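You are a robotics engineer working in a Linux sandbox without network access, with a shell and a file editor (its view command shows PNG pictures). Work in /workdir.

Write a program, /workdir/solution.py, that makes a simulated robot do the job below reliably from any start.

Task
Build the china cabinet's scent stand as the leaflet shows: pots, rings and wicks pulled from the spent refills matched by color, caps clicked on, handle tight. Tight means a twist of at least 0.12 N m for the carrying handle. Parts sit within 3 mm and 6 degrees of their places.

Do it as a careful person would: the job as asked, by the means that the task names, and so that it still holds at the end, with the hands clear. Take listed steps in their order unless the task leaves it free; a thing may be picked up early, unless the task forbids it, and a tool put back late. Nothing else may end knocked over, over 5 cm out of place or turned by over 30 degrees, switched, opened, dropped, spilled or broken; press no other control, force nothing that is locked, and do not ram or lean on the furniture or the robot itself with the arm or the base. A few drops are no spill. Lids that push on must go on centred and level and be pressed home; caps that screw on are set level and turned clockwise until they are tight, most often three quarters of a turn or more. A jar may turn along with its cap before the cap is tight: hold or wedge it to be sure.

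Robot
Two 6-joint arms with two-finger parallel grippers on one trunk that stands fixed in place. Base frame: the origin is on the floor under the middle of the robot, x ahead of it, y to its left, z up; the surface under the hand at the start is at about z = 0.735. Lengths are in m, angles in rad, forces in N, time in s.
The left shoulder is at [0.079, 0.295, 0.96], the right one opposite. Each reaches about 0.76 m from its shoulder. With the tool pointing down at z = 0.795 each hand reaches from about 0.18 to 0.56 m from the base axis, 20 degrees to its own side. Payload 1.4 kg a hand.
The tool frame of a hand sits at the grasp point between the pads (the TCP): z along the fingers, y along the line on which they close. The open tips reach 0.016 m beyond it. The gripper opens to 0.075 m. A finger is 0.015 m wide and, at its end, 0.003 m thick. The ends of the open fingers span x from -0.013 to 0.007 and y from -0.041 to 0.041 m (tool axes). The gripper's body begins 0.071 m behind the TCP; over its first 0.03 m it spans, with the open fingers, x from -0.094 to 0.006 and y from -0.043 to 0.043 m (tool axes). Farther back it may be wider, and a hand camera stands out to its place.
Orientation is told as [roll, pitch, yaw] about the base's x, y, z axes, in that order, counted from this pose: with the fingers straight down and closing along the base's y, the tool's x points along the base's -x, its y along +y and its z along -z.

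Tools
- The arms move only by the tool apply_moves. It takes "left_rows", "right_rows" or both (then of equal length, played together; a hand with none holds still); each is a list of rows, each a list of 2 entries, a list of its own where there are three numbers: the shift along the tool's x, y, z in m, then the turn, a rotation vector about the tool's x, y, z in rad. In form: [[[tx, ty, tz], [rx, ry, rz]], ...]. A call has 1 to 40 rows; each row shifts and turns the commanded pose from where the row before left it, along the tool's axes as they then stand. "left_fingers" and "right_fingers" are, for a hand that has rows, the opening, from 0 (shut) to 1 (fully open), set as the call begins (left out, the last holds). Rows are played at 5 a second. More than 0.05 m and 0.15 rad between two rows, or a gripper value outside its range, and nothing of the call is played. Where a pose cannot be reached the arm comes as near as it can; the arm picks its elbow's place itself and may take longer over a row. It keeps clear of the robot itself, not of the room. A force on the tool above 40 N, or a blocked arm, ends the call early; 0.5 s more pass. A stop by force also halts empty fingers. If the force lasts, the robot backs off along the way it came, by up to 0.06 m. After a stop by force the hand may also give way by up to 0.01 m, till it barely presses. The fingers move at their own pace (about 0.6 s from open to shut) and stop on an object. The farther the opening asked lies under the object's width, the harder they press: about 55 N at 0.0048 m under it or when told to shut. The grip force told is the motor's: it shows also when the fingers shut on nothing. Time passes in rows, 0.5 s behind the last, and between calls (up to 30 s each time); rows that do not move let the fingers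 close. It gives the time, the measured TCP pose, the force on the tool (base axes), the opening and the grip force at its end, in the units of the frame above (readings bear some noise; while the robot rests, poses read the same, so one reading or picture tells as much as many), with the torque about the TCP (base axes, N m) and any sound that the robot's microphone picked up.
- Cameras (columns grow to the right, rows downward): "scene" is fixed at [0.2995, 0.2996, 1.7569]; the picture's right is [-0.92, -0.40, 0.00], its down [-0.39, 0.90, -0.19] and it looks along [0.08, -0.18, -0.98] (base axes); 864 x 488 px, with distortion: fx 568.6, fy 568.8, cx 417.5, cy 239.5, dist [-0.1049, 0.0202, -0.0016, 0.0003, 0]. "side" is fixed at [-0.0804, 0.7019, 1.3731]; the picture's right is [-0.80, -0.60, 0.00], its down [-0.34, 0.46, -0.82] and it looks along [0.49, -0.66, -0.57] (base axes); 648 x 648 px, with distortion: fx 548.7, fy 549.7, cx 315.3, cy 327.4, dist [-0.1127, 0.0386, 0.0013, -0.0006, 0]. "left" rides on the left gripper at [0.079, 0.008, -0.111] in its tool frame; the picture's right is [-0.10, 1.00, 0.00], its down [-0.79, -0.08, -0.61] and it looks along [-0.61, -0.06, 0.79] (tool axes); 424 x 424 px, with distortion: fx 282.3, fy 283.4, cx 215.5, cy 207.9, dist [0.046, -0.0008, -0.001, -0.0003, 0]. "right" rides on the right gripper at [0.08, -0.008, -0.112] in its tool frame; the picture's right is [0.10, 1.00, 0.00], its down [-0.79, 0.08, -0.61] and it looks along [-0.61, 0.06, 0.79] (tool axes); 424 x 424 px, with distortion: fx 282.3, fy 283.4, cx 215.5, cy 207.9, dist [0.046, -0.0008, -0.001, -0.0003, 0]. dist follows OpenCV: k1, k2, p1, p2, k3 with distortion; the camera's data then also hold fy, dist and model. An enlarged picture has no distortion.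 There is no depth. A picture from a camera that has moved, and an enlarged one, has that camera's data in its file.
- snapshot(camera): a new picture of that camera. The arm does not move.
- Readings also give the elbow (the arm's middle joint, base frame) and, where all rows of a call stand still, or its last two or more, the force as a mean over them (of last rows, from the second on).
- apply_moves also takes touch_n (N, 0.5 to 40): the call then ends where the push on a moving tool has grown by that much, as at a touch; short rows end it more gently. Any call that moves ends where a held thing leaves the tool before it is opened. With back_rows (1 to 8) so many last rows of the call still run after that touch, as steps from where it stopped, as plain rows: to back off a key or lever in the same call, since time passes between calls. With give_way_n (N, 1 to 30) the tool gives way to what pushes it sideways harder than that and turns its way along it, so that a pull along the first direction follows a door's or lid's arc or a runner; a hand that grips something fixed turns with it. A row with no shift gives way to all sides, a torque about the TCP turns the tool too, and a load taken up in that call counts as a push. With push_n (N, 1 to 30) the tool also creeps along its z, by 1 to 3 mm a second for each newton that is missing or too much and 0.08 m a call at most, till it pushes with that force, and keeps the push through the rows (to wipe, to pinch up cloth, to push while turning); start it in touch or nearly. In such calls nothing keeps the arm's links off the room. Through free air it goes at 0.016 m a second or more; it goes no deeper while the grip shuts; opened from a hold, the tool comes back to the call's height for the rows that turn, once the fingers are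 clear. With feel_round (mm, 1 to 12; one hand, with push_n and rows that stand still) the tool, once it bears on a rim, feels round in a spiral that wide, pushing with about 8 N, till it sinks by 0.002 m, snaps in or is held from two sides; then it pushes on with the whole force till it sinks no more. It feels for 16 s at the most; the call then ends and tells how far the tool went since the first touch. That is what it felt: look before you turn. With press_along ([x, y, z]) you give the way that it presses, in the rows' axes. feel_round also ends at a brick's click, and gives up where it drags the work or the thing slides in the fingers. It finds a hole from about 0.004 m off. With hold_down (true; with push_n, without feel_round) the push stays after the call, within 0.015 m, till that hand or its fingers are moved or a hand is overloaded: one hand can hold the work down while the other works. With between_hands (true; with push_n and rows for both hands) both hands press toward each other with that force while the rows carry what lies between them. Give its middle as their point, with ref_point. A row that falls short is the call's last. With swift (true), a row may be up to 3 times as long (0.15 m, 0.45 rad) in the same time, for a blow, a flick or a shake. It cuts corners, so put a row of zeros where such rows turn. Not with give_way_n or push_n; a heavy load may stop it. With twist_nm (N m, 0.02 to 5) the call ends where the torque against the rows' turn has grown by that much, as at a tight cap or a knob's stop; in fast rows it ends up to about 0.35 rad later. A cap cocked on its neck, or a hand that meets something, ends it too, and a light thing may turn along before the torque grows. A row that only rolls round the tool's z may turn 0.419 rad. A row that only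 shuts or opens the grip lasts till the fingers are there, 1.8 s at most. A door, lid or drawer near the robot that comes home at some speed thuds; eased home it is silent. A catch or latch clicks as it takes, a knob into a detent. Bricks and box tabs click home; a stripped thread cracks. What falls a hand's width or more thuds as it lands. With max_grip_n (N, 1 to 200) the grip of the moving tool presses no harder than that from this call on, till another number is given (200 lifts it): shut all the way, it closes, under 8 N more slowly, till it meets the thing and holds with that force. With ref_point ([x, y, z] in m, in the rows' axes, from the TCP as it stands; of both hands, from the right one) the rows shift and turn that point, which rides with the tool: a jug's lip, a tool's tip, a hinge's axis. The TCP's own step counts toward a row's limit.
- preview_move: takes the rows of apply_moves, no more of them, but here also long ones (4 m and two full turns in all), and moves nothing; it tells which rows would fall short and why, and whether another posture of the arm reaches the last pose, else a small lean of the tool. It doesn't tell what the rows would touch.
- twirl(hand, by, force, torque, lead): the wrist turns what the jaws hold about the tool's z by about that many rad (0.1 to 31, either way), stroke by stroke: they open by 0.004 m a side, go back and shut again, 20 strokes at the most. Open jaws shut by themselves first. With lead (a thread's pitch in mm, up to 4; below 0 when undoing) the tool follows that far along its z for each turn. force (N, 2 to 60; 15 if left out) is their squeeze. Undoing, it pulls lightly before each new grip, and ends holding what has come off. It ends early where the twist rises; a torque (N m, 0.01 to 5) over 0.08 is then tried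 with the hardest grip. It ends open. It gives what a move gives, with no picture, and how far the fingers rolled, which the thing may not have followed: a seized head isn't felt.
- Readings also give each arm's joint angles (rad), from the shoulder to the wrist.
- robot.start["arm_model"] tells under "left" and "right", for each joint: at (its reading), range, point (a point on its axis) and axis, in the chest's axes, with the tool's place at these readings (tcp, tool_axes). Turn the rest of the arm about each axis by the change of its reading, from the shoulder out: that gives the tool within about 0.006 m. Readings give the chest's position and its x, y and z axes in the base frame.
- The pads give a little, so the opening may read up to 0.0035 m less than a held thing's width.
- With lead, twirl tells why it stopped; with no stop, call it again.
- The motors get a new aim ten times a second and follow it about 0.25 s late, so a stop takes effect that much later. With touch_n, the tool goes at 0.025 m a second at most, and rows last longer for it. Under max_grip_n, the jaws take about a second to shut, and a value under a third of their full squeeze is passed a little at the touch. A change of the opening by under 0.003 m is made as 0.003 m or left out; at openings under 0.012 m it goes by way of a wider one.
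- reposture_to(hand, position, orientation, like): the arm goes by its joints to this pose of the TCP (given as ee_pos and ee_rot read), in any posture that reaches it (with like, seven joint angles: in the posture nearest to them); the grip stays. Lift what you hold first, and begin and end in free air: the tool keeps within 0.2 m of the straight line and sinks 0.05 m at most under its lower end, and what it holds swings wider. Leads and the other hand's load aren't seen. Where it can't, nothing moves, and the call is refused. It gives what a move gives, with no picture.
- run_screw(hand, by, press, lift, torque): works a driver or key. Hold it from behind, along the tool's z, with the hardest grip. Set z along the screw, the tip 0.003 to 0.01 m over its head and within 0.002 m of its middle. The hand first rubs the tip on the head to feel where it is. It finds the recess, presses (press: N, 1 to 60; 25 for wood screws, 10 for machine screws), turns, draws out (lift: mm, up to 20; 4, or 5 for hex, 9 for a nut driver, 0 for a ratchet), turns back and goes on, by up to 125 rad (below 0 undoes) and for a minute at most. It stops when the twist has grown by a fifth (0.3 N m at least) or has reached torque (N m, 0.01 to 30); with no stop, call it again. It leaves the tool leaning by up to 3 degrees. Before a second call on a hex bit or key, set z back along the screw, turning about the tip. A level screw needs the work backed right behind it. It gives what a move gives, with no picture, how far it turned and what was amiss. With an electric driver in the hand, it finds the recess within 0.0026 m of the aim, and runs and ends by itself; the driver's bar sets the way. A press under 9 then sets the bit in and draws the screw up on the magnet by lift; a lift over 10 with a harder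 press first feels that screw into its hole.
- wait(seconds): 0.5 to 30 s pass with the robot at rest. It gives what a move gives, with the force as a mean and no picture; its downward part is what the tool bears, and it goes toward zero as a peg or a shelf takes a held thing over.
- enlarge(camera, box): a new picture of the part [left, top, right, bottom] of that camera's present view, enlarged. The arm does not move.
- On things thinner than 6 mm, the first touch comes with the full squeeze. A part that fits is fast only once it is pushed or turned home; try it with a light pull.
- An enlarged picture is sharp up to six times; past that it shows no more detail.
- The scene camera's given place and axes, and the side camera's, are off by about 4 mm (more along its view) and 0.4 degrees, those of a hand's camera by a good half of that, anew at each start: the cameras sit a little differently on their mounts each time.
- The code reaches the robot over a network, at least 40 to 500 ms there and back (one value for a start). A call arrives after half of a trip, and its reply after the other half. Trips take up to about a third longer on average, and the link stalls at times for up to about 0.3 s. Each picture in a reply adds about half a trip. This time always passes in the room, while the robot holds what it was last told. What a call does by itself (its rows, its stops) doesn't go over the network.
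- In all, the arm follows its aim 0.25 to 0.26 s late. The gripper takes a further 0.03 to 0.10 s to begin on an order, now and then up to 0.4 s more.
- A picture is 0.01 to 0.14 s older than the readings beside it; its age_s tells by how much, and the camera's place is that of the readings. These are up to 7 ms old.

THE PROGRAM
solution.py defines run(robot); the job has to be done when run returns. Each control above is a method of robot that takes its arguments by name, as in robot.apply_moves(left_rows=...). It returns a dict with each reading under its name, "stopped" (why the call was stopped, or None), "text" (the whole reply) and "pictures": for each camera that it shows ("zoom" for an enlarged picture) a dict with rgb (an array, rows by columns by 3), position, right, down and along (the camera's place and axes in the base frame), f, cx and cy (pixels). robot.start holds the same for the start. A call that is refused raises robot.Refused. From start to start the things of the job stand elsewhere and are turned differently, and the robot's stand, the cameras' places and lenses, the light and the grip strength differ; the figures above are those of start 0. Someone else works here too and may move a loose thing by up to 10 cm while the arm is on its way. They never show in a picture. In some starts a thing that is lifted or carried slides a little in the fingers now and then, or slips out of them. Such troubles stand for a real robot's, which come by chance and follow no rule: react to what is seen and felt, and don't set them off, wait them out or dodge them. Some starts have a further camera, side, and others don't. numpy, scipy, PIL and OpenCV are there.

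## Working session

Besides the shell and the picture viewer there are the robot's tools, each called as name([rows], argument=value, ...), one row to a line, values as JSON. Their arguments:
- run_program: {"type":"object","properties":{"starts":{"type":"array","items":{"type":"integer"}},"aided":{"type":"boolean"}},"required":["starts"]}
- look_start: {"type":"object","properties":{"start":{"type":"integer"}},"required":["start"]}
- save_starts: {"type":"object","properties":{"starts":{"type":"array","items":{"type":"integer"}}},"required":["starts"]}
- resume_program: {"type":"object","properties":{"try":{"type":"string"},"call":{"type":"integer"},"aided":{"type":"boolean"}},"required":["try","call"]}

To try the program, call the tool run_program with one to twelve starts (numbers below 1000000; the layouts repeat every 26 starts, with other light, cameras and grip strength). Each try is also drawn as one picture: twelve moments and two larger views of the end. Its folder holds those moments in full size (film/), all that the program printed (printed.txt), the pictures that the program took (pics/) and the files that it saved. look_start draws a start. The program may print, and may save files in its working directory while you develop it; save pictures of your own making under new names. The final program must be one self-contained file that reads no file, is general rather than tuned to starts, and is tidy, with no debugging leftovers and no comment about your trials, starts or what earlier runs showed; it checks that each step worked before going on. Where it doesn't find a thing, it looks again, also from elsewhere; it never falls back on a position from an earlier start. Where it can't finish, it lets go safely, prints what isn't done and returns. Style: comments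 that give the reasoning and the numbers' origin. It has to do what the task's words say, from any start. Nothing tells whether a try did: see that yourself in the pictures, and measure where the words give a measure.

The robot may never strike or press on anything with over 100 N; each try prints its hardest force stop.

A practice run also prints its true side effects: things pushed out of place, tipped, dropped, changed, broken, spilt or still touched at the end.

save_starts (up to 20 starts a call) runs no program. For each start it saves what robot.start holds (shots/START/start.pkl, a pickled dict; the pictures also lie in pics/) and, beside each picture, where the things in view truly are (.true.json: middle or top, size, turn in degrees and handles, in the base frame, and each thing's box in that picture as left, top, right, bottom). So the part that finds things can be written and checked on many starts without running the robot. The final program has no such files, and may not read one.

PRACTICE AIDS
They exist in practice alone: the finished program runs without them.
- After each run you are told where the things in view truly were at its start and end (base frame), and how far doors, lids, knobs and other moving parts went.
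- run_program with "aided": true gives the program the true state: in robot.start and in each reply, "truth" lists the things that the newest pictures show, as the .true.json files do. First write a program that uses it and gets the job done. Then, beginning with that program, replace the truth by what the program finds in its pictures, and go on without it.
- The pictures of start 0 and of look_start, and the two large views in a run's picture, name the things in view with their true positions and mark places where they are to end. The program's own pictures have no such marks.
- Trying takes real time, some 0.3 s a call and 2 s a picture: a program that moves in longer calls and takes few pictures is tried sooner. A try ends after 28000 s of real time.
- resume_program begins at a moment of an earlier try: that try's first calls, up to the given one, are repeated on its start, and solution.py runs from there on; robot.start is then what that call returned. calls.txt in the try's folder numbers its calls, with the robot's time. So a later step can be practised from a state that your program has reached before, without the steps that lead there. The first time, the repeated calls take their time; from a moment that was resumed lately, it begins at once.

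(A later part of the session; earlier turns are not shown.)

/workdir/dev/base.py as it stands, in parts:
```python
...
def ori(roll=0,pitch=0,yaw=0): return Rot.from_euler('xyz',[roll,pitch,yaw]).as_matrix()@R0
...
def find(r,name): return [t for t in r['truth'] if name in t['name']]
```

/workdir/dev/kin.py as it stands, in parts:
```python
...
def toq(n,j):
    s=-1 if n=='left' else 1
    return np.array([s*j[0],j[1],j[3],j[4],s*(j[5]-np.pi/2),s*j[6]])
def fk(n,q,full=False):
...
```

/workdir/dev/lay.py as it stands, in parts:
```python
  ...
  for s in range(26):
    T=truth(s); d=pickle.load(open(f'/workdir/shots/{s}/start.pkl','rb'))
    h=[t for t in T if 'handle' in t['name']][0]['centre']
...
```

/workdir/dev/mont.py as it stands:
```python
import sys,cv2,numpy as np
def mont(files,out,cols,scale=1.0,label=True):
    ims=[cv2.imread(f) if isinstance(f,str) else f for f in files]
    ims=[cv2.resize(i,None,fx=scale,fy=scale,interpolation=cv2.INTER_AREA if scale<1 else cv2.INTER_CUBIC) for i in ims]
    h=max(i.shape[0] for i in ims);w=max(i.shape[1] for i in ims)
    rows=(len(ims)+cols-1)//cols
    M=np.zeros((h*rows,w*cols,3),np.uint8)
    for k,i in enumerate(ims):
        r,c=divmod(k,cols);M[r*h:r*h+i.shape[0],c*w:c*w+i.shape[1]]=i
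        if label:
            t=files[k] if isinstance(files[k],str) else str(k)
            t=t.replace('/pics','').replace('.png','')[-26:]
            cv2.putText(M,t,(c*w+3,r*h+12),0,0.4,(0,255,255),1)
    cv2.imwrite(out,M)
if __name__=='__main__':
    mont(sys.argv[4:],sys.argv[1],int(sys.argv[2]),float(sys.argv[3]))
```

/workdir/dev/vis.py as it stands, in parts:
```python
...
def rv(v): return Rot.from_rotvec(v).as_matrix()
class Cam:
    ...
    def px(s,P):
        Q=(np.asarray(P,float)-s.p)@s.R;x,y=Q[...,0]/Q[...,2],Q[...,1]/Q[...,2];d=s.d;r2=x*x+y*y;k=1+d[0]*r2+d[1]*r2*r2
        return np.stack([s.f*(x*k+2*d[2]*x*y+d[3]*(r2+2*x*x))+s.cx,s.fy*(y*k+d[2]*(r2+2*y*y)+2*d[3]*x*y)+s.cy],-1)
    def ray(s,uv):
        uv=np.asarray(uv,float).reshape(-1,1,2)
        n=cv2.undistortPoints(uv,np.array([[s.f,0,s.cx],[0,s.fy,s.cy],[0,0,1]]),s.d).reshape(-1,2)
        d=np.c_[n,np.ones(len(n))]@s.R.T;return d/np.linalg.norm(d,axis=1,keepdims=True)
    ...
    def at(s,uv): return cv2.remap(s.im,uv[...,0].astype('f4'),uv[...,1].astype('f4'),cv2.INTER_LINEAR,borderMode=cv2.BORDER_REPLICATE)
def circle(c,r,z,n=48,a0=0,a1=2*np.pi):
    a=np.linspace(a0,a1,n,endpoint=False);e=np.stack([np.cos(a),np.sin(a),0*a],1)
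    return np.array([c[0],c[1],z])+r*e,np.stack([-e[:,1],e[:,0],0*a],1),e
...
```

run_program(starts=[5,1,10,15], aided=true)

```text
start 5: the program ran to its end; ended at 102 s after 63 calls; force stops 0; side effects: none; picture: runs/007_start5/film.png
truly, at the start (base frame, m): yellow scent pot middle [0.368, -0.119, 0.773], turned 162.0 degrees; yellow wick middle [0.365, 0.282, 0.788], turned -99.0 degrees; purple scent pot middle [0.337, 0.189, 0.773], turned 101.0 degrees; purple wick middle [0.365, -0.188, 0.788], turned -93.0 degrees; red scent pot middle [0.473, -0.069, 0.773], turned -84.0 degrees; red wick middle [0.44, 0.377, 0.788], turned -87.0 degrees; green scent pot middle [0.434, 0.17, 0.773], turned 146.0 degrees; green wick middle [0.44, -0.283, 0.788], turned -81.0 degrees; pierced cap middle [0.497, 0.189, 0.759], turned 103.0 degrees; pierced cap middle [0.606, -0.034, 0.759], turned 100.0 degrees; pierced cap middle [0.58, 0.276, 0.759], turned 156.0 degrees; pierced cap middle [0.552, -0.176, 0.759], turned -153.0 degrees; carrying handle middle [0.565, 0.047, 0.808], turned 0.0 degrees; lilac refill bottle middle [0.365, -0.188, 0.773], turned -93.0 degrees; cherry refill bottle middle [0.44, 0.377, 0.773], turned -87.0 degrees; lemon refill bottle middle [0.365, 0.282, 0.773], turned -99.0 degrees
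truly, at the end (base frame, m): yellow scent pot middle [0.368, -0.119, 0.773], turned 162.0 degrees; yellow wick middle [0.365, 0.282, 0.788], turned -99.0 degrees; purple scent pot middle [0.337, 0.189, 0.773], turned 101.0 degrees; purple wick middle [0.365, -0.188, 0.788], turned -93.0 degrees; red scent pot middle [0.473, -0.069, 0.773], turned -84.0 degrees; red wick middle [0.44, 0.377, 0.788], turned -87.0 degrees; green scent pot middle [0.434, 0.17, 0.773], turned 146.0 degrees; green wick middle [0.44, -0.283, 0.788], turned -81.0 degrees; pierced cap middle [0.497, 0.189, 0.759], turned 103.0 degrees; pierced cap middle [0.606, -0.034, 0.759], turned 100.0 degrees; pierced cap middle [0.58, 0.276, 0.759], turned 156.0 degrees; pierced cap middle [0.552, -0.176, 0.759], turned -153.0 degrees; carrying handle middle [0.565, 0.047, 0.808], turned 0.0 degrees; lemon refill bottle middle [0.365, 0.282, 0.773], turned -99.0 degrees; cherry refill bottle middle [0.44, 0.377, 0.773], turned -87.0 degrees; pine refill bottle middle [0.44, -0.283, 0.773], turned -81.0 degrees

start 1: the program ran to its end; ended at 94 s after 63 calls; force stops 0; side effects: none; picture: runs/007_start1/film.png
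truly, at the start (base frame, m): yellow scent pot middle [0.33, -0.066, 0.773], turned 96.0 degrees; yellow wick middle [0.365, 0.332, 0.788], turned -99.0 degrees; purple scent pot middle [0.315, 0.22, 0.773], turned -9.0 degrees; purple wick middle [0.365, -0.138, 0.788], turned -93.0 degrees; red scent pot middle [0.481, -0.059, 0.773], turned -56.0 degrees; red wick middle [0.44, 0.427, 0.788], turned -87.0 degrees; green scent pot middle [0.41, 0.246, 0.773], turned 2.0 degrees; green wick middle [0.44, -0.233, 0.788], turned -81.0 degrees; pierced cap middle [0.524, 0.226, 0.759], turned 46.0 degrees; pierced cap middle [0.573, 0.023, 0.759], turned -27.0 degrees; pierced cap middle [0.496, 0.289, 0.759], turned 0.0 degrees; pierced cap middle [0.574, -0.09, 0.759], turned 27.0 degrees; carrying handle middle [0.565, 0.097, 0.808], turned 0.0 degrees; lemon refill bottle middle [0.365, 0.332, 0.773], turned -99.0 degrees; marble scent stand middle [0.43, 0.097, 0.758], turned -90.0 degrees; pine refill bottle middle [0.44, -0.233, 0.773], turned -81.0 degrees
truly, at the end (base frame, m): yellow scent pot middle [0.33, -0.066, 0.773], turned 96.0 degrees; yellow wick middle [0.365, 0.332, 0.788], turned -99.0 degrees; purple scent pot middle [0.315, 0.22, 0.773], turned -9.0 degrees; purple wick middle [0.365, -0.138, 0.788], turned -93.0 degrees; red scent pot middle [0.481, -0.059, 0.773], turned -56.0 degrees; red wick middle [0.44, 0.427, 0.788], turned -87.0 degrees; green scent pot middle [0.41, 0.246, 0.773], turned 2.0 degrees; green wick middle [0.44, -0.233, 0.788], turned -81.0 degrees; pierced cap middle [0.524, 0.226, 0.759], turned 46.0 degrees; pierced cap middle [0.573, 0.023, 0.759], turned -27.0 degrees; pierced cap middle [0.496, 0.289,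 0.759], turned 0.0 degrees; pierced cap middle [0.574, -0.09, 0.759], turned 27.0 degrees; carrying handle middle [0.565, 0.097, 0.808], turned 0.0 degrees; lemon refill bottle middle [0.365, 0.332, 0.773], turned -99.0 degrees; cherry refill bottle middle [0.44, 0.427, 0.773], turned -87.0 degrees; pine refill bottle middle [0.44, -0.233, 0.773], turned -81.0 degrees

start 10: the program ran to its end; ended at 90 s after 63 calls; force stops 0; side effects: none; picture: runs/007_start10/film.png
truly, at the start (base frame, m): yellow scent pot middle [0.312, 0.01, 0.773], turned 127.0 degrees; yellow wick middle [0.365, 0.382, 0.788], turned -99.0 degrees; purple scent pot middle [0.318, 0.276, 0.773], turned 119.0 degrees; purple wick middle [0.365, -0.088, 0.788], turned -93.0 degrees; red scent pot middle [0.464, 0.019, 0.773], turned -58.0 degrees; red wick middle [0.44, 0.477, 0.788], turned -87.0 degrees; green scent pot middle [0.464, 0.272, 0.773], turned 92.0 degrees; green wick middle [0.44, -0.183, 0.788], turned -81.0 degrees; pierced cap middle [0.571, 0.286, 0.759], turned -166.0 degrees; pierced cap middle [0.655, 0.069, 0.751], turned 18.0 degrees; pierced cap middle [0.643, 0.362, 0.751], turned 7.0 degrees; pierced cap middle [0.505, -0.069, 0.759], turned -54.0 degrees; carrying handle middle [0.565, 0.147, 0.808], turned 0.0 degrees; lilac refill bottle middle [0.365, -0.088, 0.773], turned -93.0 degrees; lemon refill bottle middle [0.365, 0.382, 0.773], turned -99.0 degrees; marble scent stand middle [0.43, 0.147, 0.758], turned -90.0 degrees
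truly, at the end (base frame, m): yellow scent pot middle [0.312, 0.01, 0.773], turned 127.0 degrees; yellow wick middle [0.365, 0.382, 0.788], turned -99.0 degrees; purple scent pot middle [0.318, 0.276, 0.773], turned 119.0 degrees; purple wick middle [0.365, -0.088, 0.788], turned -93.0 degrees; red scent pot middle [0.464, 0.019, 0.773], turned -58.0 degrees; red wick middle [0.44, 0.477, 0.788], turned -87.0 degrees; green scent pot middle [0.464, 0.272, 0.773], turned 92.0 degrees; green wick middle [0.44, -0.183, 0.788], turned -81.0 degrees; pierced cap middle [0.571, 0.286, 0.759], turned -166.0 degrees; pierced cap middle [0.629, 0.061, 0.751], turned 16.0 degrees; pierced cap middle [0.643, 0.362, 0.751], turned 7.0 degrees; pierced cap middle [0.505, -0.069, 0.759], turned -54.0 degrees; carrying handle middle [0.565, 0.147, 0.808], turned 0.0 degrees; lemon refill bottle middle [0.365, 0.382, 0.773], turned -99.0 degrees; cherry refill bottle middle [0.44, 0.477, 0.773], turned -87.0 degrees; pine refill bottle middle [0.44, -0.183, 0.773], turned -81.0 degrees

start 15: the program ran to its end; ended at 82 s after 63 calls; force stops 0; side effects: none; picture: runs/007_start15/film.png
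truly, at the start (base frame, m): yellow scent pot middle [0.365, 0.003, 0.773], turned 174.0 degrees; yellow wick middle [0.415, 0.282, 0.788], turned -99.0 degrees; purple scent pot middle [0.364, 0.189, 0.773], turned -45.0 degrees; purple wick middle [0.415, -0.188, 0.788], turned -93.0 degrees; red scent pot middle [0.477, -0.086, 0.773], turned 52.0 degrees; red wick middle [0.49, 0.377, 0.788], turned -87.0 degrees; green scent pot middle [0.517, 0.178, 0.773], turned 46.0 degrees; green wick middle [0.49, -0.283, 0.788], turned -81.0 degrees; pierced cap middle [0.626, 0.199, 0.759], turned 63.0 degrees; pierced cap middle [0.637, -0.081, 0.759], turned 19.0 degrees; pierced cap middle [0.641, 0.258, 0.759], turned 97.0 degrees; pierced cap middle [0.559, -0.236, 0.759], turned -142.0 degrees; carrying handle middle [0.615, 0.047, 0.808], turned 0.0 degrees; lilac refill bottle middle [0.415, -0.188, 0.773], turned -93.0 degrees; lemon refill bottle middle [0.415, 0.282, 0.773], turned -99.0 degrees; pine refill bottle middle [0.49, -0.283, 0.773], turned -81.0 degrees
truly, at the end (base frame, m): yellow scent pot middle [0.365, 0.003, 0.773], turned 174.0 degrees; yellow wick middle [0.415, 0.282, 0.788], turned -99.0 degrees; purple scent pot middle [0.364, 0.189, 0.773], turned -45.0 degrees; purple wick middle [0.415, -0.188, 0.788], turned -93.0 degrees; red scent pot middle [0.477, -0.086, 0.773], turned 52.0 degrees; red wick middle [0.49, 0.377, 0.788], turned -87.0 degrees; green scent pot middle [0.517, 0.178, 0.773], turned 46.0 degrees; green wick middle [0.49, -0.283, 0.788], turned -81.0 degrees; pierced cap middle [0.626, 0.199, 0.759], turned 63.0 degrees; pierced cap middle [0.637, -0.081, 0.759], turned 19.0 degrees; pierced cap middle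 [0.641, 0.258, 0.759], turned 97.0 degrees; pierced cap middle [0.559, -0.236, 0.759], turned -142.0 degrees; carrying handle middle [0.615, 0.047, 0.808], turned 0.0 degrees; lemon refill bottle middle [0.415, 0.282, 0.773], turned -99.0 degrees; cherry refill bottle middle [0.49, 0.377, 0.773], turned -87.0 degrees; pine refill bottle middle [0.49, -0.283, 0.773], turned -81.0 degrees
```

```bash
cd /workdir; cat > dev/v2.py <<'E'
import numpy as np, cv2
from scipy.spatial.transform import Rotation as Rot
from vis import Cam,rv
UP=np.array([0,0,1.])
def lg(R): return Rot.from_matrix(R).as_rotvec()
def unit(v): return v/(np.linalg.norm(v,axis=-1,keepdims=True)+1e-12)
COL={'red':(170,45,40),'yellow':(195,160,40),'green':(50,125,60),'purple':(120,75,160)}
CHROMA={k:unit(np.array(v,float)-np.mean(v)) for k,v in COL.items()}
GREY=np.ones(3)/3
RINGS={'red':(-1,1),'yellow':(1,1),'green':(-1,-1),'purple':(1,-1)}
def ring(r,z,n):
    a=np.linspace(0,2*np.pi,n,endpoint=False);e=np.stack([np.cos(a),np.sin(a),0*a],1);return r*e+z*UP,np.cross(UP,e),e
def stand_edges(eye):
    """rows: point, tangent, colour change to the right of the tangent seen from above"""
    out=[]
    for k,(sx,sy) in RINGS.items():
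        o=np.array([sx,sy,0])*.043
        for j,(r,z,sg) in enumerate([(.0245,.0072,-1),(.0245,0,-1),(.0198,0,1),(.0214,.0072,1),(.0198,.0053,1)]):
            p,t,e=ring(r,z,40);p=p+o;d=eye-p;f=(d*e).sum(1)/d[:,2]
            v=[f<-.05,f>.05,f<-.05,f>1.0,(f>.05)&(f<.7)][j]
            out.append(np.c_[p,t,e,np.tile(sg*CHROMA[k],(40,1))][v])
    for k in range(4):
        e=np.array([np.cos(k*np.pi/2),np.sin(k*np.pi/2),0]);t=np.cross(UP,e);p=.0745*e+np.linspace(-.068,.068,30)[:,None]*t
        if (eye-p[0])@e<0: out.append(np.c_[p,np.tile(np.r_[t,e,-GREY],(30,1))])
    return np.vstack(out)
def seek(c,E,L):
    P,T,O,W=E[:,:3],E[:,3:6],E[:,6:9],E[:,9:12]
    uv=c.px(P);t=unit(c.px(P+T*1e-4)-uv);n=np.stack([t[:,1],-t[:,0]],1);n*=np.sign(((c.px(P+O*1e-4)-uv)*n).sum(1)+1e-12)[:,None]
    s=np.arange(-L-1,L+1.01,0.5)
    pr=sum(c.at(uv[:,None]+n[:,None]*s[None,:,None]+t[:,None]*k) for k in(-1,0,1))/3
    d=pr[:,2:]-pr[:,:-2];s=s[1:-1]
    g=np.where(np.abs(W).sum(1)[:,None]>0,(d*W[:,None]).sum(2),np.linalg.norm(d,axis=2)/1.73)
    k=np.clip(np.argmax(g*np.exp(-0.5*(s/L)**2),1),1,len(s)-2);i=np.arange(len(P))
    a,b,d=g[i,k-1],g[i,k],g[i,k+1];off=s[k]+0.25*np.clip((a-d)/np.minimum(a-2*b+d,-1e-6),-2,2)
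    ins=(uv[:,0]>2)&(uv[:,1]>2)&(uv[:,0]<c.w-3)&(uv[:,1]<c.h-3)&((P-c.p)@c.R[:,2]>.02)
    return uv+n*off[:,None],n,ins&(b>2.5)&(b>=a)&(b>=d),ins
def align(c,edges,p,R,pivot,sig,ranges,x=None):
    x=np.zeros(6) if x is None else x.copy();Pi=np.diag(1/np.asarray(sig,float)**2)
    for L in ranges:
        Q=rv(x[3:]);p1,R1=pivot+Q@(p-pivot)+x[:3],Q@R
        E=edges((c.p-p1)@R1);E=np.c_[p1+E[:,:3]@R1.T,E[:,3:6]@R1.T,E[:,6:9]@R1.T,E[:,9:]]
        u,n,ok,ins=seek(c,E,L);P=E[ok,:3];u,n=u[ok],n[ok];arm=P-pivot-x[:3];uv=c.px(P)
        G=np.stack([((c.px(P+1e-5*e)-uv)*n).sum(1)*1e5 for e in np.eye(3)],1);J=np.c_[G,np.cross(arm,G)]
        r0=((u-uv)*n).sum(1);dx=np.zeros(6)
        for sc in (L,L/2,L/4,L/4):
            r=r0-J@dx;w=1/(1+(r/max(sc,.5))**2)**2
            A=(J.T*w)@J+Pi;dx=np.linalg.solve(A,(J.T*w)@r0-Pi@x)
        x=np.r_[x[:3]+dx[:3],lg(rv(dx[3:])@rv(x[3:]))]
    r=r0-J@dx
    return x,np.linalg.inv(A),(np.abs(r)<.8).sum(),ins.sum()
def coarse(c,C,pivot,span=36):
    """best picture shift of the ring colours"""
    du=np.stack(np.meshgrid(np.arange(-span,span+1,2.),np.arange(-span,span+1,2.)),-1).reshape(-1,2);sc=np.zeros(len(du))
    im=cv2.GaussianBlur(c.im,(0,0),2.5)
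    for k,(sx,sy) in RINGS.items():
        f=np.clip(im@CHROMA[k].astype('f4'),0,40)
        for r,w in((.022,1),(.010,-1)):
            uv=c.px(C+np.array([sx,sy,0])*.043+ring(r,.005,16)[0])[None]+du[:,None]
            sc+=w*cv2.remap(f,uv[...,0].astype('f4'),uv[...,1].astype('f4'),cv2.INTER_LINEAR).sum(1)
    d=du[np.argmax(sc)];a=unit(C-c.p);b=c.ray(c.px(C)+d)[0];w=np.cross(a,b)
    return np.r_[np.cross(w,pivot-c.p),w]
E
cat > dev/g2.py <<'E'
import sys,pickle,glob;sys.path.insert(0,'dev')
from v2 import *
from base import ori,find
from kin import *
from mont import mont
np.set_printoptions(precision=2,suppress=True,linewidth=200)
DATA={};ims=[]
for d in sorted(glob.glob('runs/007*')):
    L=pickle.load(open(d+'/log.pkl','rb'));hd=np.array(find(L[0]['r'],'handle')[0]['centre']);C=np.array([hd[0]-0.135,hd[1],0.755])
    for l in L:
        if l['tag']=='tips': ims.append(l['r']['pictures']['zoom']['rgb'][...,::-1].copy())
        if l['tag']!='hand':continue
        s=l['state'];c=Cam(l['r']['pictures'][s['n']])
        x,cov,n,m=align(c,stand_edges,C,np.eye(3),s['p'],[.008]*3+[.06]*3,(12,8,5,3,2,2),coarse(c,C,s['p']))
        Q=rv(x[3:]);e=np.r_[-Q.T@x[:3],-x[3:]];q=toq(s['n'],s['q'])
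        DATA.setdefault((d,s['n']),[]).append((q,s['p'],s['R'],e,n,m,cov))
        if 'start1' in d[-7:] and d[-1]=='1':print(s['n'],q,e[:3]*1e3,np.degrees(e[3:]),n,m,np.sqrt(np.diag(cov))*[1e3,1e3,1e3,57,57,57])
pickle.dump(DATA,open('dev/cal.pkl','wb'));mont(ims,'pics/m1.png',4)
from scipy.optimize import least_squares
def pred(n,q,y):
    p,R,pts,ax=fk(n,q,True)
    masses=[(0.5*(pts[1]+pts[2]),1.5,1),(0.5*(pts[2]+pts[3]),1.0,2),(0.5*(pts[3]+pts[4]),.5,3),(pts[4],.4,4),(pts[4]+.07*R[:,2],.7,5)]
    tau=np.array([sum(m*9.8*np.cross(c-pts[j],-UP)@ax[j] for c,m,k in masses if k>=j) for j in range(6)])
    dq=y[:6]+y[6:12]*tau
    return np.r_[(np.cross(ax,p-pts).T@dq)+R@y[12:15]+y[18:21]+np.cross(y[21:24],p-pts[0]),ax.T@dq+R@y[15:18]+y[21:24]]
for k,D in DATA.items():
    D=[d for d in D if d[4]>.6*d[5]]
    sg=np.r_[[.03]*6,[.005]*6,[.003]*3,[.005]*3,[.002]*3,[.003]*3]
    f=lambda y:np.concatenate([(pred(k[1],d[0],y)-d[3])/np.r_[[.001]*3,[.005]*3] for d in D]+[y/sg])
    r=least_squares(f,np.zeros(24),x_scale=sg);y=r.x;E=np.array([pred(k[1],d[0],y)-d[3] for d in D]);R_=np.array([d[3] for d in D])
    print(k,len(D),'raw rms',np.sqrt((R_**2).mean(0))*[1e3,1e3,1e3,57,57,57],'res',E.std(0)*[1e3,1e3,1e3,57,57,57]);print('   dq',np.degrees(y[:6]),'sag',y[6:12]*1e3,'mount',y[12:15]*1e3,np.degrees(y[15:18]),'base',y[18:21]*1e3,np.degrees(y[21:]))
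E
time python3 dev/g2.py
```

```text
left [-0.42  0.53  1.23  1.39  0.04 -1.52] [ 2.17 -3.35 -4.94] [ 2.05 -2.79 -3.49] 279 366 [1.24 1.26 0.6  0.34 0.34 0.11]
left [ 0.44  0.29  1.96  1.25  0.66 -0.28] [-6.67  0.39 -9.07] [ 3.35 -2.32 -4.11] 223 342 [1.08 1.15 2.05 0.25 0.25 0.19]
left [-0.62 -0.48  2.24  0.93 -0.07 -0.35] [ 3.04 -3.07  0.35] [ 2.3  -3.32 -1.73] 253 344 [0.98 1.47 1.65 0.26 0.23 0.21]
left [-0.84  0.8   0.99  1.42 -0.28 -0.69] [ 3.89 -6.6  -1.6 ] [ 0.9  -2.53 -3.47] 254 342 [0.66 0.68 0.88 0.22 0.2  0.13]
left [-1.1  -0.28  2.54  0.56 -0.54  1.05] [ 0.55 -6.78  5.66] [ 1.4  -3.33 -1.88] 236 352 [0.65 0.97 1.27 0.24 0.22 0.15]
left [-0.59  0.19  1.78  1.01 -0.05  1.36] [ 3.45 -4.39  2.02] [ 1.61 -2.95 -3.1 ] 267 379 [1.32 1.01 0.73 0.29 0.36 0.14]
left [-0.27  0.29  1.76  0.89  0.24  1.3 ] [ 2.84 -2.4  -0.08] [ 2.81 -2.93 -2.77] 261 382 [0.86 0.51 0.63 0.2  0.24 0.14]
left [-0.56  0.68  1.17  1.46 -0.26 -1.11] [ 3.93 -4.32 -3.35] [ 1.26 -2.35 -3.75] 269 382 [0.6  0.78 0.44 0.25 0.21 0.11]
left [-0.65  0.25  1.68  1.16  0.09  0.83] [ 5.16 -4.02 -0.29] [ 1.4  -3.21 -3.24] 241 350 [0.86 0.84 0.94 0.24 0.26 0.11]
left [-0.67  0.34  1.52  1.46 -0.13  1.43] [ 6.18 -6.17 -0.23] [ 0.52 -2.64 -4.  ] 231 343 [1.68 1.32 1.03 0.33 0.42 0.12]
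left [-0.85 -0.1   2.23  0.72 -0.49 -1.05] [ 2.48 -3.99  1.45] [ 1.86 -2.77 -2.19] 277 390 [0.48 0.81 0.61 0.18 0.15 0.15]
left [-0.18 -0.69  2.67  0.43  0.47 -1.29] [ 1.3  -2.25 -5.05] [ 3.13 -3.72 -0.54] 262 376 [0.87 1.26 1.16 0.26 0.22 0.17]
left [-0.11  0.69  1.13  1.43  0.77  0.17] [  0.73  -1.68 -10.21] [ 2.32 -3.88 -3.03] 239 347 [0.98 0.78 0.74 0.24 0.25 0.13]
left [-0.6   0.14  1.96  0.59 -0.27 -1.67] [ 0.57 -3.53  1.05] [ 2.56 -2.67 -1.94] 253 320 [0.62 0.64 0.55 0.21 0.21 0.11]
right [1.08 0.44 1.46 0.9  0.13 0.13] [ 5.75 -0.17 -5.15] [-2.16 -1.51  2.76] 221 348 [0.75 0.97 1.17 0.23 0.24 0.17]
right [ 0.58  0.61  1.11  1.3  -0.24  0.08] [ 4.27 -0.75 -6.76] [-1.43 -1.35  2.72] 245 346 [1.32 1.03 1.45 0.3  0.3  0.19]
right [ 1.02  0.42  1.38  1.02  0.14 -0.81] [ 5.04  1.89 -4.83] [-2.43 -0.97  2.76] 244 348 [1.18 1.08 1.22 0.28 0.29 0.14]
right [ 0.23  0.81  0.8   1.37 -0.47 -0.74] [ 2.67  0.48 -6.46] [-1.65 -1.23  2.55] 265 392 [1.64 1.01 1.41 0.21 0.26 0.22]
right [ 1.08  0.07  2.02  0.61  0.32 -0.11] [ 3.77 -0.7  -2.63] [-2.8  -1.35  2.55] 244 357 [1.03 1.14 1.54 0.25 0.24 0.22]
right [1.16 0.44 1.38 1.11 0.43 1.48] [ 4.87 -2.11 -8.27] [-2.61 -1.97  2.54] 242 380 [0.82 1.32 1.02 0.27 0.23 0.18]
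right [ 0.7   0.01  2.1   0.36 -0.07 -1.18] [ 2.61  2.27 -5.8 ] [-2.88 -1.4   2.  ] 270 377 [1.17 0.83 1.13 0.24 0.25 0.18]
right [ 1.22  0.05  1.95  0.64  0.45 -0.23] [ 3.45  1.18 -3.1 ] [-3.09 -1.72  2.14] 235 346 [1.1  1.31 1.67 0.25 0.27 0.21]
right [ 0.6  -0.24  2.34  0.53 -0.35  1.22] [ 0.92 -1.24 -8.68] [-2.15 -2.64  1.81] 260 349 [1.32 1.38 1.99 0.26 0.27 0.24]
right [ 1.05  0.14  1.86  0.84  0.23 -0.92] [ 4.06  1.79 -3.48] [-2.62 -1.07  2.61] 244 349 [1.09 1.08 1.52 0.25 0.28 0.17]
right [ 0.89  0.53  1.19  1.45 -0.11 -0.86] [ 5.11  2.9  -4.42] [-1.19 -0.81  3.35] 192 326 [1.35 1.12 1.84 0.31 0.33 0.16]
right [0.83 0.37 1.53 1.01 0.17 0.95] [ 5.02 -2.56 -5.71] [-2.18 -1.07  2.84] 226 343 [0.82 1.01 1.18 0.25 0.23 0.17]
right [ 0.32  0.45  1.55  1.05 -0.48  0.38] [ 1.51 -1.45 -6.92] [-1.42 -1.76  2.46] 229 342 [1.41 0.9  1.5  0.25 0.27 0.21]
right [ 0.42 -0.05  2.23  0.56 -0.56 -0.47] [ 2.53 -2.06 -5.06] [-1.75 -2.1   1.88] 225 366 [1.56 1.61 1.55 0.22 0.22 0.33]
('runs/007_start1', 'left') 14 raw rms [3.61 4.18 4.55 2.11 2.98 2.96] res [0.55 0.55 0.6  0.18 0.13 0.13]
   dq [-0.71 -0.5   0.32 -2.37 -2.87  2.66] sag [-0.    0.45  2.01  2.84  2.3  -0.  ] mount [ 0.02 -1.15 -1.01] [0.01 0.01 0.08] base [-3.41 -4.57  0.21] [ 0.01  0.06 -0.01]
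('runs/007_start1', 'right') 13 raw rms [3.84 1.61 5.88 2.29 1.61 2.44] res [0.77 0.74 0.88 0.1  0.17 0.11]
   dq [ 0.05  0.47 -0.3  -0.3   1.44 -3.08] sag [-0.    0.1   2.54  1.25  0.65  0.  ] mount [-1.46  0.59  0.65] [-0.34 -0.27 -0.09] base [0.27 3.14 0.68] [-0.27 -0.2   0.  ]
('runs/007_start10', 'left') 14 raw rms [3.55 9.63 9.54 2.31 3.18 1.91] res [0.84 0.75 1.08 0.19 0.18 0.16]
   dq [ 0.27  0.46 -0.92  3.02 -0.86 -1.65] sag [-0.   -0.23  4.28  6.48 -0.62  0.  ] mount [1.45 1.08 2.65] [-0.06 -0.07 -0.05] base [12.27 -1.04 -2.09] [ 0.15 -0.07  0.  ]
('runs/007_start10', 'right') 14 raw rms [2.23 5.21 5.27 2.76 0.98 1.3 ] res [0.67 0.62 0.65 0.09 0.08 0.14]
   dq [ 0.25  0.49 -0.59  0.81  1.76 -1.69] sag [-0.    0.1   2.61  2.33 -0.44  0.  ] mount [ 3.33  2.15 -1.65] [-0.1  -0.08 -0.06] base [ 3.29  2.31 -0.11] [-0.1 -0.1  0. ]
('runs/007_start15', 'left') 10 raw rms [1.95 3.02 2.99 1.46 1.   1.8 ] res [0.82 0.76 0.98 0.19 0.1  0.1 ]
   dq [-0.79  0.46 -1.49  0.52 -2.2  -2.18] sag [ 0.   -0.18  4.13  0.97  1.78 -0.  ] mount [ 3.   -1.46 -2.04] [ 0.24 -0.   -0.05] base [ 2.13  0.97 -1.8 ] [ 0.01  0.01 -0.01]
('runs/007_start15', 'right') 6 raw rms [2.01 2.81 5.25 0.36 1.68 0.77] res [0.59 0.86 0.85 0.17 0.16 0.12]
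   dq [-0.01 -0.96  0.37 -2.77  0.17 -0.9 ] sag [-0.    1.6   4.36  2.1  -0.36 -0.  ] mount [-2.07 -0.14 -1.6 ] [-0.15 -0.31 -0.02] base [-3.89 -0.19  0.12] [-0.21 -0.16 -0.  ]
('runs/007_start5', 'left') 14 raw rms [4.17 3.89 2.17 0.53 1.99 0.66] res [0.57 0.54 0.41 0.17 0.08 0.08]
   dq [-0.2  -0.24 -0.6  -1.88 -0.48  0.67] sag [0.   0.54 2.9  2.15 0.77 0.  ] mount [ 1.23  1.09 -2.7 ] [-0.13 -0.21  0.01] base [-6.8  -1.36 -2.65] [ 0.2  -0.22 -0.  ]
('runs/007_start5', 'right') 12 raw rms [2.17 3.68 6.77 2.12 0.9  3.81] res [1.   0.87 0.85 0.1  0.13 0.13]
   dq [-0.09  0.07  0.11  0.1  -0.72 -4.  ] sag [-0.    0.57  2.79  1.17 -1.42 -0.  ] mount [-0.32  0.51 -0.08] [-0.12 -0.05 -0.11] base [3.99 0.49 0.71] [-0.22 -0.14 -0.  ]
real	0m8.032s
user	0m8.083s
sys	0m0.104s
```

View /workdir/pics/m1.png

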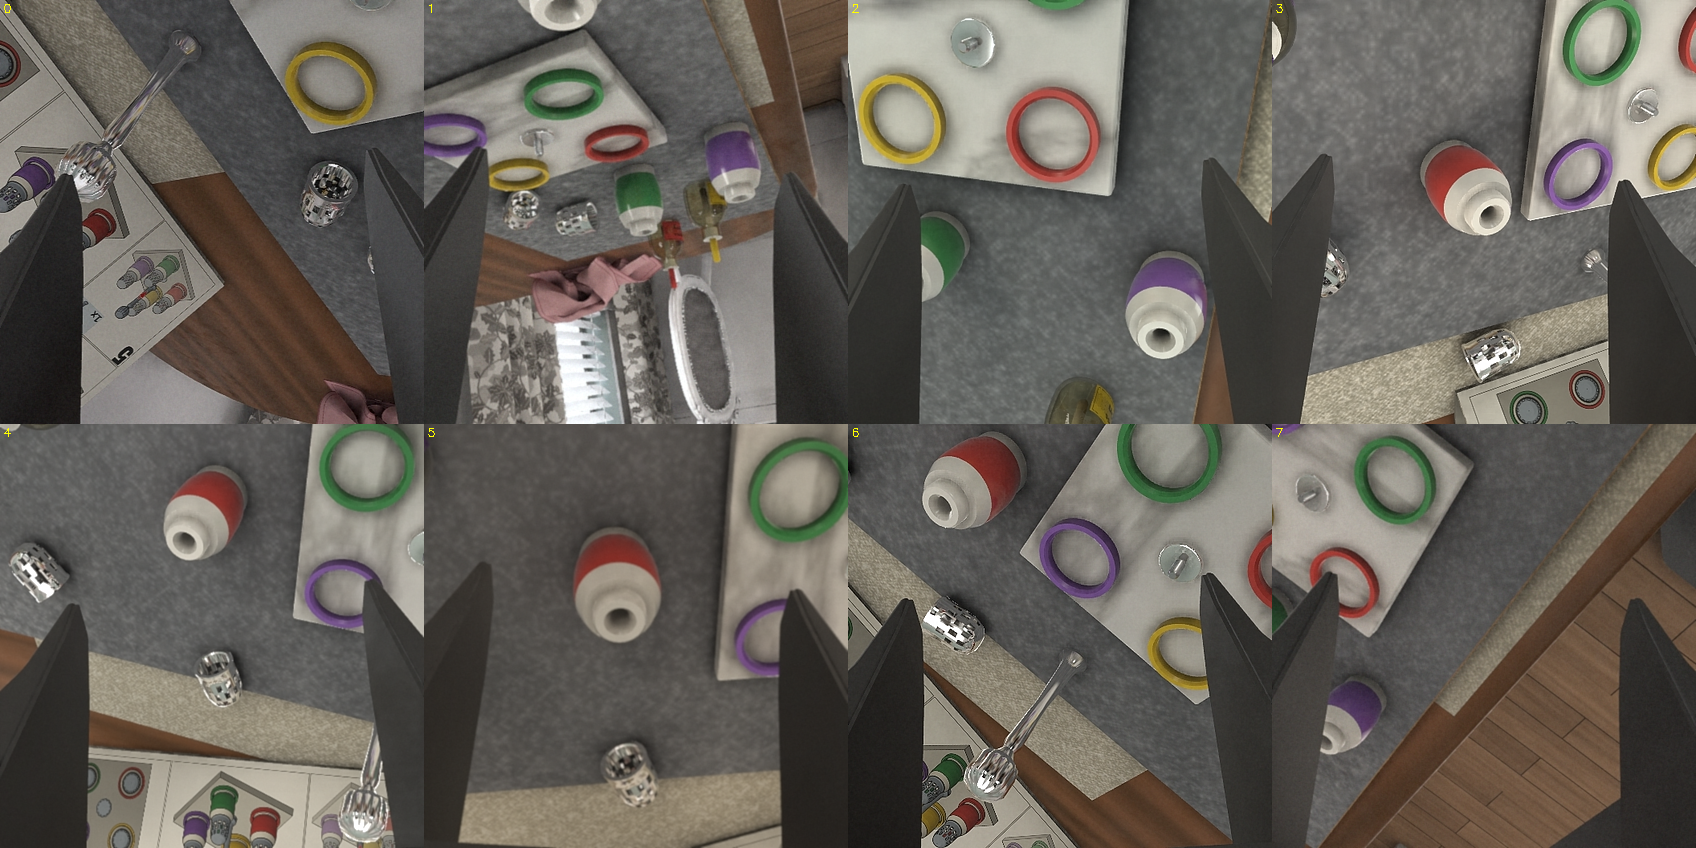

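```bash
cd /workdir; cat > dev/g3.py <<'E'
import sys,pickle,glob;sys.path.insert(0,'dev')
from v2 import *
from base import ori,find
from mont import mont
np.set_printoptions(precision=2,suppress=True,linewidth=200)
def intool(c,p,R):
    c.p=(c.p-p)@R;c.R=R.T@c.R;return c
cams=[]
for d in sorted(glob.glob('runs/007*')):
    L=pickle.load(open(d+'/log.pkl','rb'))
    for n in('left','right'):
        ls=[l for l in L if l['tag']=='hand' and l['state']['n']==n];c=dict(ls[0]['r']['pictures'][n]);c['rgb']=np.mean([l['r']['pictures'][n]['rgb'] for l in ls[:8]],0).astype('u1')
        s=ls[0]['state'];cams.append(intool(Cam(c),s['p'],s['R']))
print(cams[0].p*1e3,cams[0].R.round(3).tolist(),cams[1].p*1e3)
for s in range(26):
    d=pickle.load(open(f'shots/{s}/start.pkl','rb'))
    for n in('left','right'): cams.append(intool(Cam(d['pictures'][n]),np.array(d[n+'_ee_pos']),ori(*d[n+'_ee_rot'])))
print(np.array([c.p for c in cams[8::2]]).std(0)*1e3,np.array([c.p for c in cams[8::2]]).mean(0)*1e3, np.array([c.f for c in cams[8::2]]))
zs=np.array([.0145,.012,.008,.004,0,-.006,-.012,-.018,-.024,-.03,-.036,-.042])
xin=-0.006-(0.016-zs)*0.72; yout=0.0405+(0.016-zs)*0.12+np.maximum(-zs,0)**2*5; tip=np.array([0.016])
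def edges(eye):
    out=[]
    for sg in(-1,1):
        P=np.c_[xin,0*zs+sg*.0375,zs];T=unit(np.gradient(P,axis=0));out.append(np.c_[P,T,np.tile(np.r_[0,-sg,0,GREY],(len(zs),1))])
        P=np.c_[0*zs+.006,sg*yout,zs];T=unit(np.gradient(P,axis=0));out.append(np.c_[P,T,np.tile(np.r_[0,sg,0,GREY],(len(zs),1))])
        for k in (-1,0,1):out.append(np.r_[-0.005,sg*(.0388+k*.0003),tip[0],0,1,0,0,0,1,GREY][None])
    return np.vstack(out)
X=np.zeros((len(cams),6));I=np.eye(3);Z=np.zeros(3)
for it in range(8):
    R=[]
    for i,c in enumerate(cams):
        X[i]=align(c,edges,Z,I,Z,[.003]*3+[.002]*3,(12,8,5,3) if it<3 else (8,5,3,2))[0]
    X-=X.mean(0)
    for c,x in zip(cams,X):
        Q=rv(x[3:]);E=edges(0);E=np.c_[E[:,:3]@Q.T+x[:3],E[:,3:]];u,n,ok,_=seek(c,E,8 if it<3 else 3);r=((u-c.px(E[:,:3]))*n).sum(1)
        D=np.zeros((len(E),3));m=len(zs)
        for j,sg in enumerate((-1,1)):
            o=j*(2*m+3);D[o:o+m,0]=1;D[o+m:o+2*m,1]=sg;D[o+2*m:o+2*m+3,2]=1
        g=((c.px(E[:,:3]+1e-4*D)-c.px(E[:,:3]))*n).sum(1)/1e-4;R.append(np.where(ok,r/g,np.nan).reshape(2,-1))
    R=np.vstack(R);d=np.nanmedian(R,0);xin+=d[:m];yout+=d[m:2*m];tip+=d[2*m:].mean()
print('xin',xin*1e3,'\nyout',yout*1e3,tip*1e3,'\nmad',np.nanmedian(np.abs(R-d),0)*1e3)
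print('mount',-X[:8,:3]*1e3,X.std(0)*1e3)
ims=[]
for c,x in list(zip(cams,X))[2:6]:
    im=cv2.resize(c.rgb[...,::-1],None,fx=2,fy=2)
    for p in c.px(edges(0)[:,:3]@rv(x[3:]).T+x[:3]): cv2.circle(im,tuple(np.round(p*2+.5).astype(int)),1,(0,0,255),-1)
    ims.append(im[280:680])
mont(ims,'pics/m1.png',2)
E
time python3 dev/g3.py
```

```text
[  80.28    8.09 -111.81] [[-0.097, -0.786, -0.61], [0.995, -0.077, -0.06], [-0.0, -0.613, 0.79]] [  79.26   -8.29 -111.82]
[1.04 0.79 0.26] [  79.73    7.64 -111.37] [282.3 282.3 282.3 282.3 282.3 282.3 282.3 282.3 282.3 282.3 282.3 282.3 282.3 282.3 282.3 282.3 282.3 282.3 282.3 282.3 282.3 282.3 282.3 282.3 282.3 282.3]
xin [ -6.35  -8.3  -11.73 -15.87 -18.35 -22.78 -26.21 -30.14 -34.05 -37.75 -42.5  -46.67] 
yout [39.65 40.32 41.32 41.79 42.44 43.56 44.9  47.34 49.88 52.36 54.83 57.37] [21.1] 
mad [1.18 1.35 1.3  1.47 1.21 1.19 1.31 1.22 0.84 1.05 1.05 0.83 0.27 0.28 0.3  0.27 0.27 0.29 0.24 0.23 0.22 0.22 0.21 0.2  0.98 1.03 0.86]
mount [[-1.26 -1.89  0.38]
 [-1.05  0.48  1.98]
 [ 2.18  1.61  2.04]
 [ 2.9   2.04 -1.51]
 [ 2.57 -3.04 -1.8 ]
 [-3.39 -0.72  1.83]
 [ 2.66  1.03 -1.79]
 [-0.47  0.76  0.34]] [2.02 1.53 1.96 0.23 0.11 0.13]
real	0m2.672s
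user	0m2.606s
sys	0m0.227s
```

View /workdir/pics/m1.png

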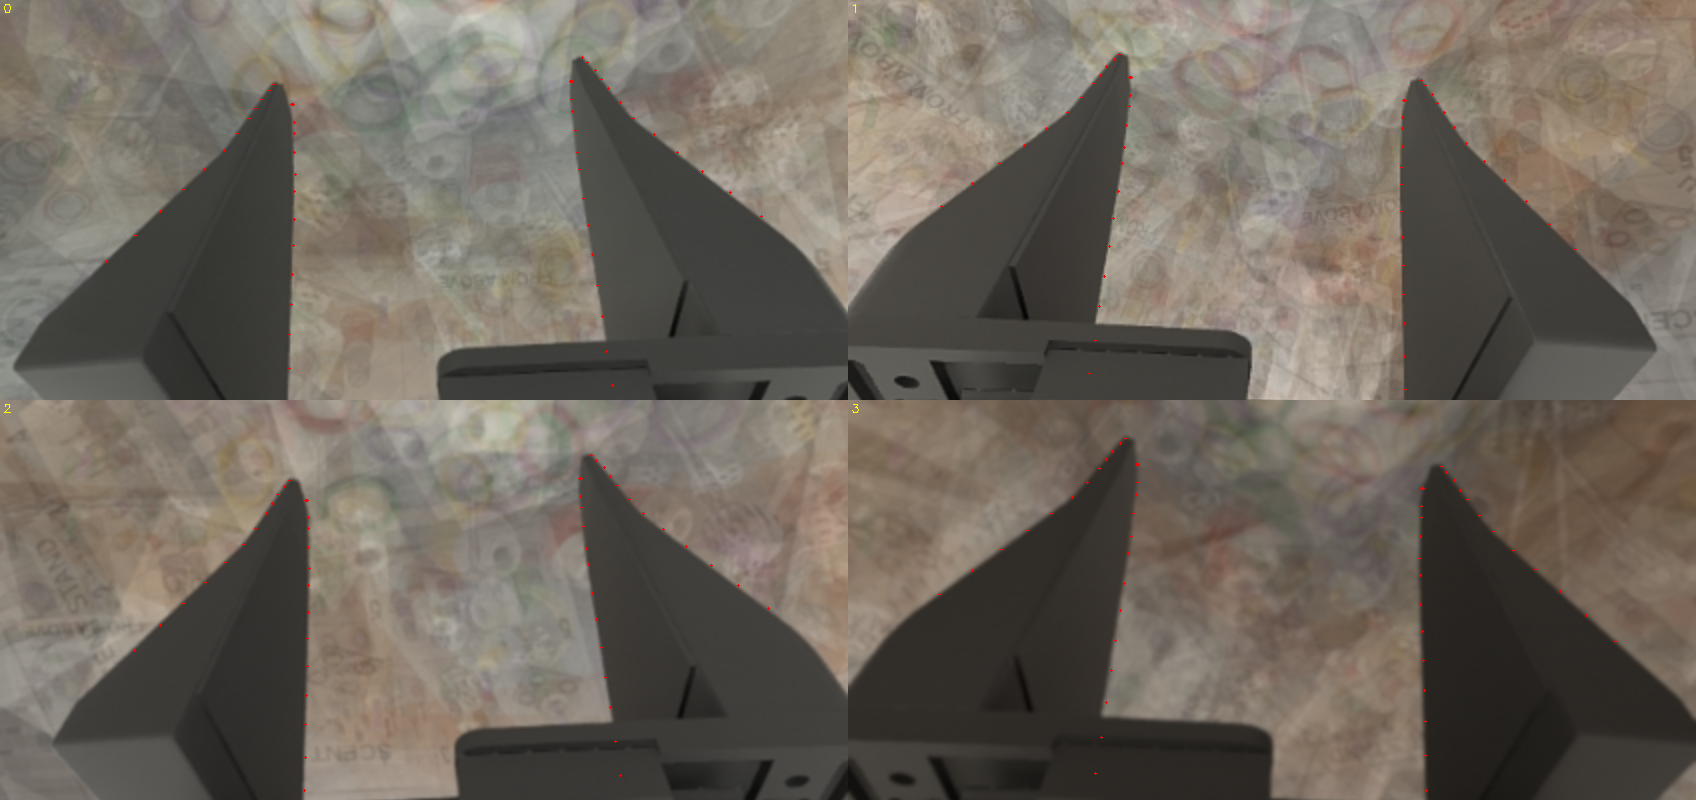

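```bash
cd /workdir; python3 - <<'E'
s=open('dev/g3.py').read()
a=s.index('zs=np.array');b=s.index("print('mount'")
s=s[:a]+'''
zi=np.array([.012,.004,-.004,-.012,-.02,-.028]);zo=np.array([.012,.006,0,-.018,-.024,-.03,-.036,-.042])
yi=np.full((2,len(zi)),.0375);xi=-0.006-(0.016-zi)*0.72
yo=np.tile(np.interp(-zo,[-.012,0,.012,.018,.042],[.0403,.0424,.0449,.0473,.0574]),(2,1));tip=np.array([.016,.016])
def edges(eye):
    out=[]
    for j,sg in enumerate((-1,1)):
        P=np.c_[xi,sg*yi[j],zi];T=unit(np.gradient(P,axis=0));out.append(np.c_[P,T,np.tile(np.r_[0,-sg,0,GREY],(len(zi),1))])
        P=np.c_[0*zo+.006,sg*yo[j],zo];T=unit(np.gradient(P,axis=0));out.append(np.c_[P,T,np.tile(np.r_[0,sg,0,GREY],(len(zo),1))])
        for k in (-1,0,1):out.append(np.r_[0.0055,sg*(.0385+k*.0002),tip[j],0,1,0,0,0,1,GREY][None])
    return np.vstack(out)
X=np.zeros((len(cams),6));I=np.eye(3);Z=np.zeros(3);a,b=len(zi),len(zo)
for it in range(10):
    R=[]
    for i,c in enumerate(cams):
        X[i]=align(c,edges,Z,I,Z,[.006]*3+[.004]*3,(12,8,5,3,2))[0]
    mean=np.median(X,0);mean=np.mean([x for x in X if np.abs(x-mean)[:3].max()<.007],0);X-=mean
    for c,x in zip(cams,X):
        Q=rv(x[3:]);E=edges(0);E=np.c_[E[:,:3]@Q.T+x[:3],E[:,3:]];u,n,ok,_=seek(c,E,6 if it<3 else 3);r=((u-c.px(E[:,:3]))*n).sum(1)
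        D=np.zeros((2,a+b+3,3));D[0,:a+b,1]=-1;D[1,:a+b,1]=1;D[:,a+b:,2]=1;D=D.reshape(-1,3)
        g=((c.px(E[:,:3]+1e-4*D)-c.px(E[:,:3]))*n).sum(1)/1e-4;R.append(np.where(ok,r/g,np.nan).reshape(2,-1))
    R=np.array(R);d=np.nanmedian(R,0);yi+=d[:,:a];yo+=d[:,a:a+b];tip+=d[:,a+b:].mean(1)
print('xi',xi*1e3,'\\nyi',yi*1e3,'\\nyo',yo*1e3,tip*1e3,'\\nmad',np.nanmedian(np.abs(R-d),0)*1e3,mean*1e3)
print('L-R',np.nanmedian(R[::2],0)*1e3-np.nanmedian(R[1::2],0)*1e3)
'''+s[b:]
open('dev/g3.py','w').write(s)
E
python3 dev/g3.py | tail -22
```

```text
[  80.28    8.09 -111.81] [[-0.097, -0.786, -0.61], [0.995, -0.077, -0.06], [-0.0, -0.613, 0.79]] [  79.26   -8.29 -111.82]
[1.04 0.79 0.26] [  79.73    7.64 -111.37] [282.3 282.3 282.3 282.3 282.3 282.3 282.3 282.3 282.3 282.3 282.3 282.3 282.3 282.3 282.3 282.3 282.3 282.3 282.3 282.3 282.3 282.3 282.3 282.3 282.3 282.3]
xi [ -8.88 -14.64 -20.4  -26.16 -31.92 -37.68] 
yi [[37.85 37.58 37.54 37.71 37.84 37.92]
 [37.34 37.06 37.06 37.2  37.33 37.51]] 
yo [[40.82 41.83 42.9  47.52 50.03 52.53 55.03 57.54]
 [40.26 41.34 42.4  47.13 49.63 52.17 54.72 57.23]] [15.25 15.57] 
mad [[0.1  0.06 0.06 0.08 0.14 0.18 0.06 0.06 0.05 0.06 0.06 0.05 0.08 0.08 0.1  0.11 0.1 ]
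 [0.05 0.06 0.07 0.11 0.16 0.21 0.07 0.05 0.05 0.05 0.05 0.06 0.06 0.05 0.11 0.1  0.11]] [-0.01  0.    0.01  0.05  0.06 -0.04]
L-R [[ 0.17  0.01 -0.07 -0.16 -0.29 -0.34  0.01  0.06  0.07  0.02  0.04  0.09  0.13  0.08  0.02 -0.02 -0.05]
 [-0.05 -0.04  0.07  0.16  0.27  0.38 -0.08 -0.07 -0.05 -0.08 -0.07 -0.08 -0.07 -0.08  0.05  0.07  0.08]]
mount [[-1.22 -1.91  0.38]
 [-0.94  0.45  1.45]
 [ 2.15  1.61  2.02]
 [ 3.07  2.02 -1.85]
 [ 2.67 -3.03 -2.38]
 [-3.39 -0.73  1.62]
 [ 2.72  1.07 -1.96]
 [-0.42  0.76  0.2 ]] [2.05 1.53 2.13 0.8  0.44 0.63]
```

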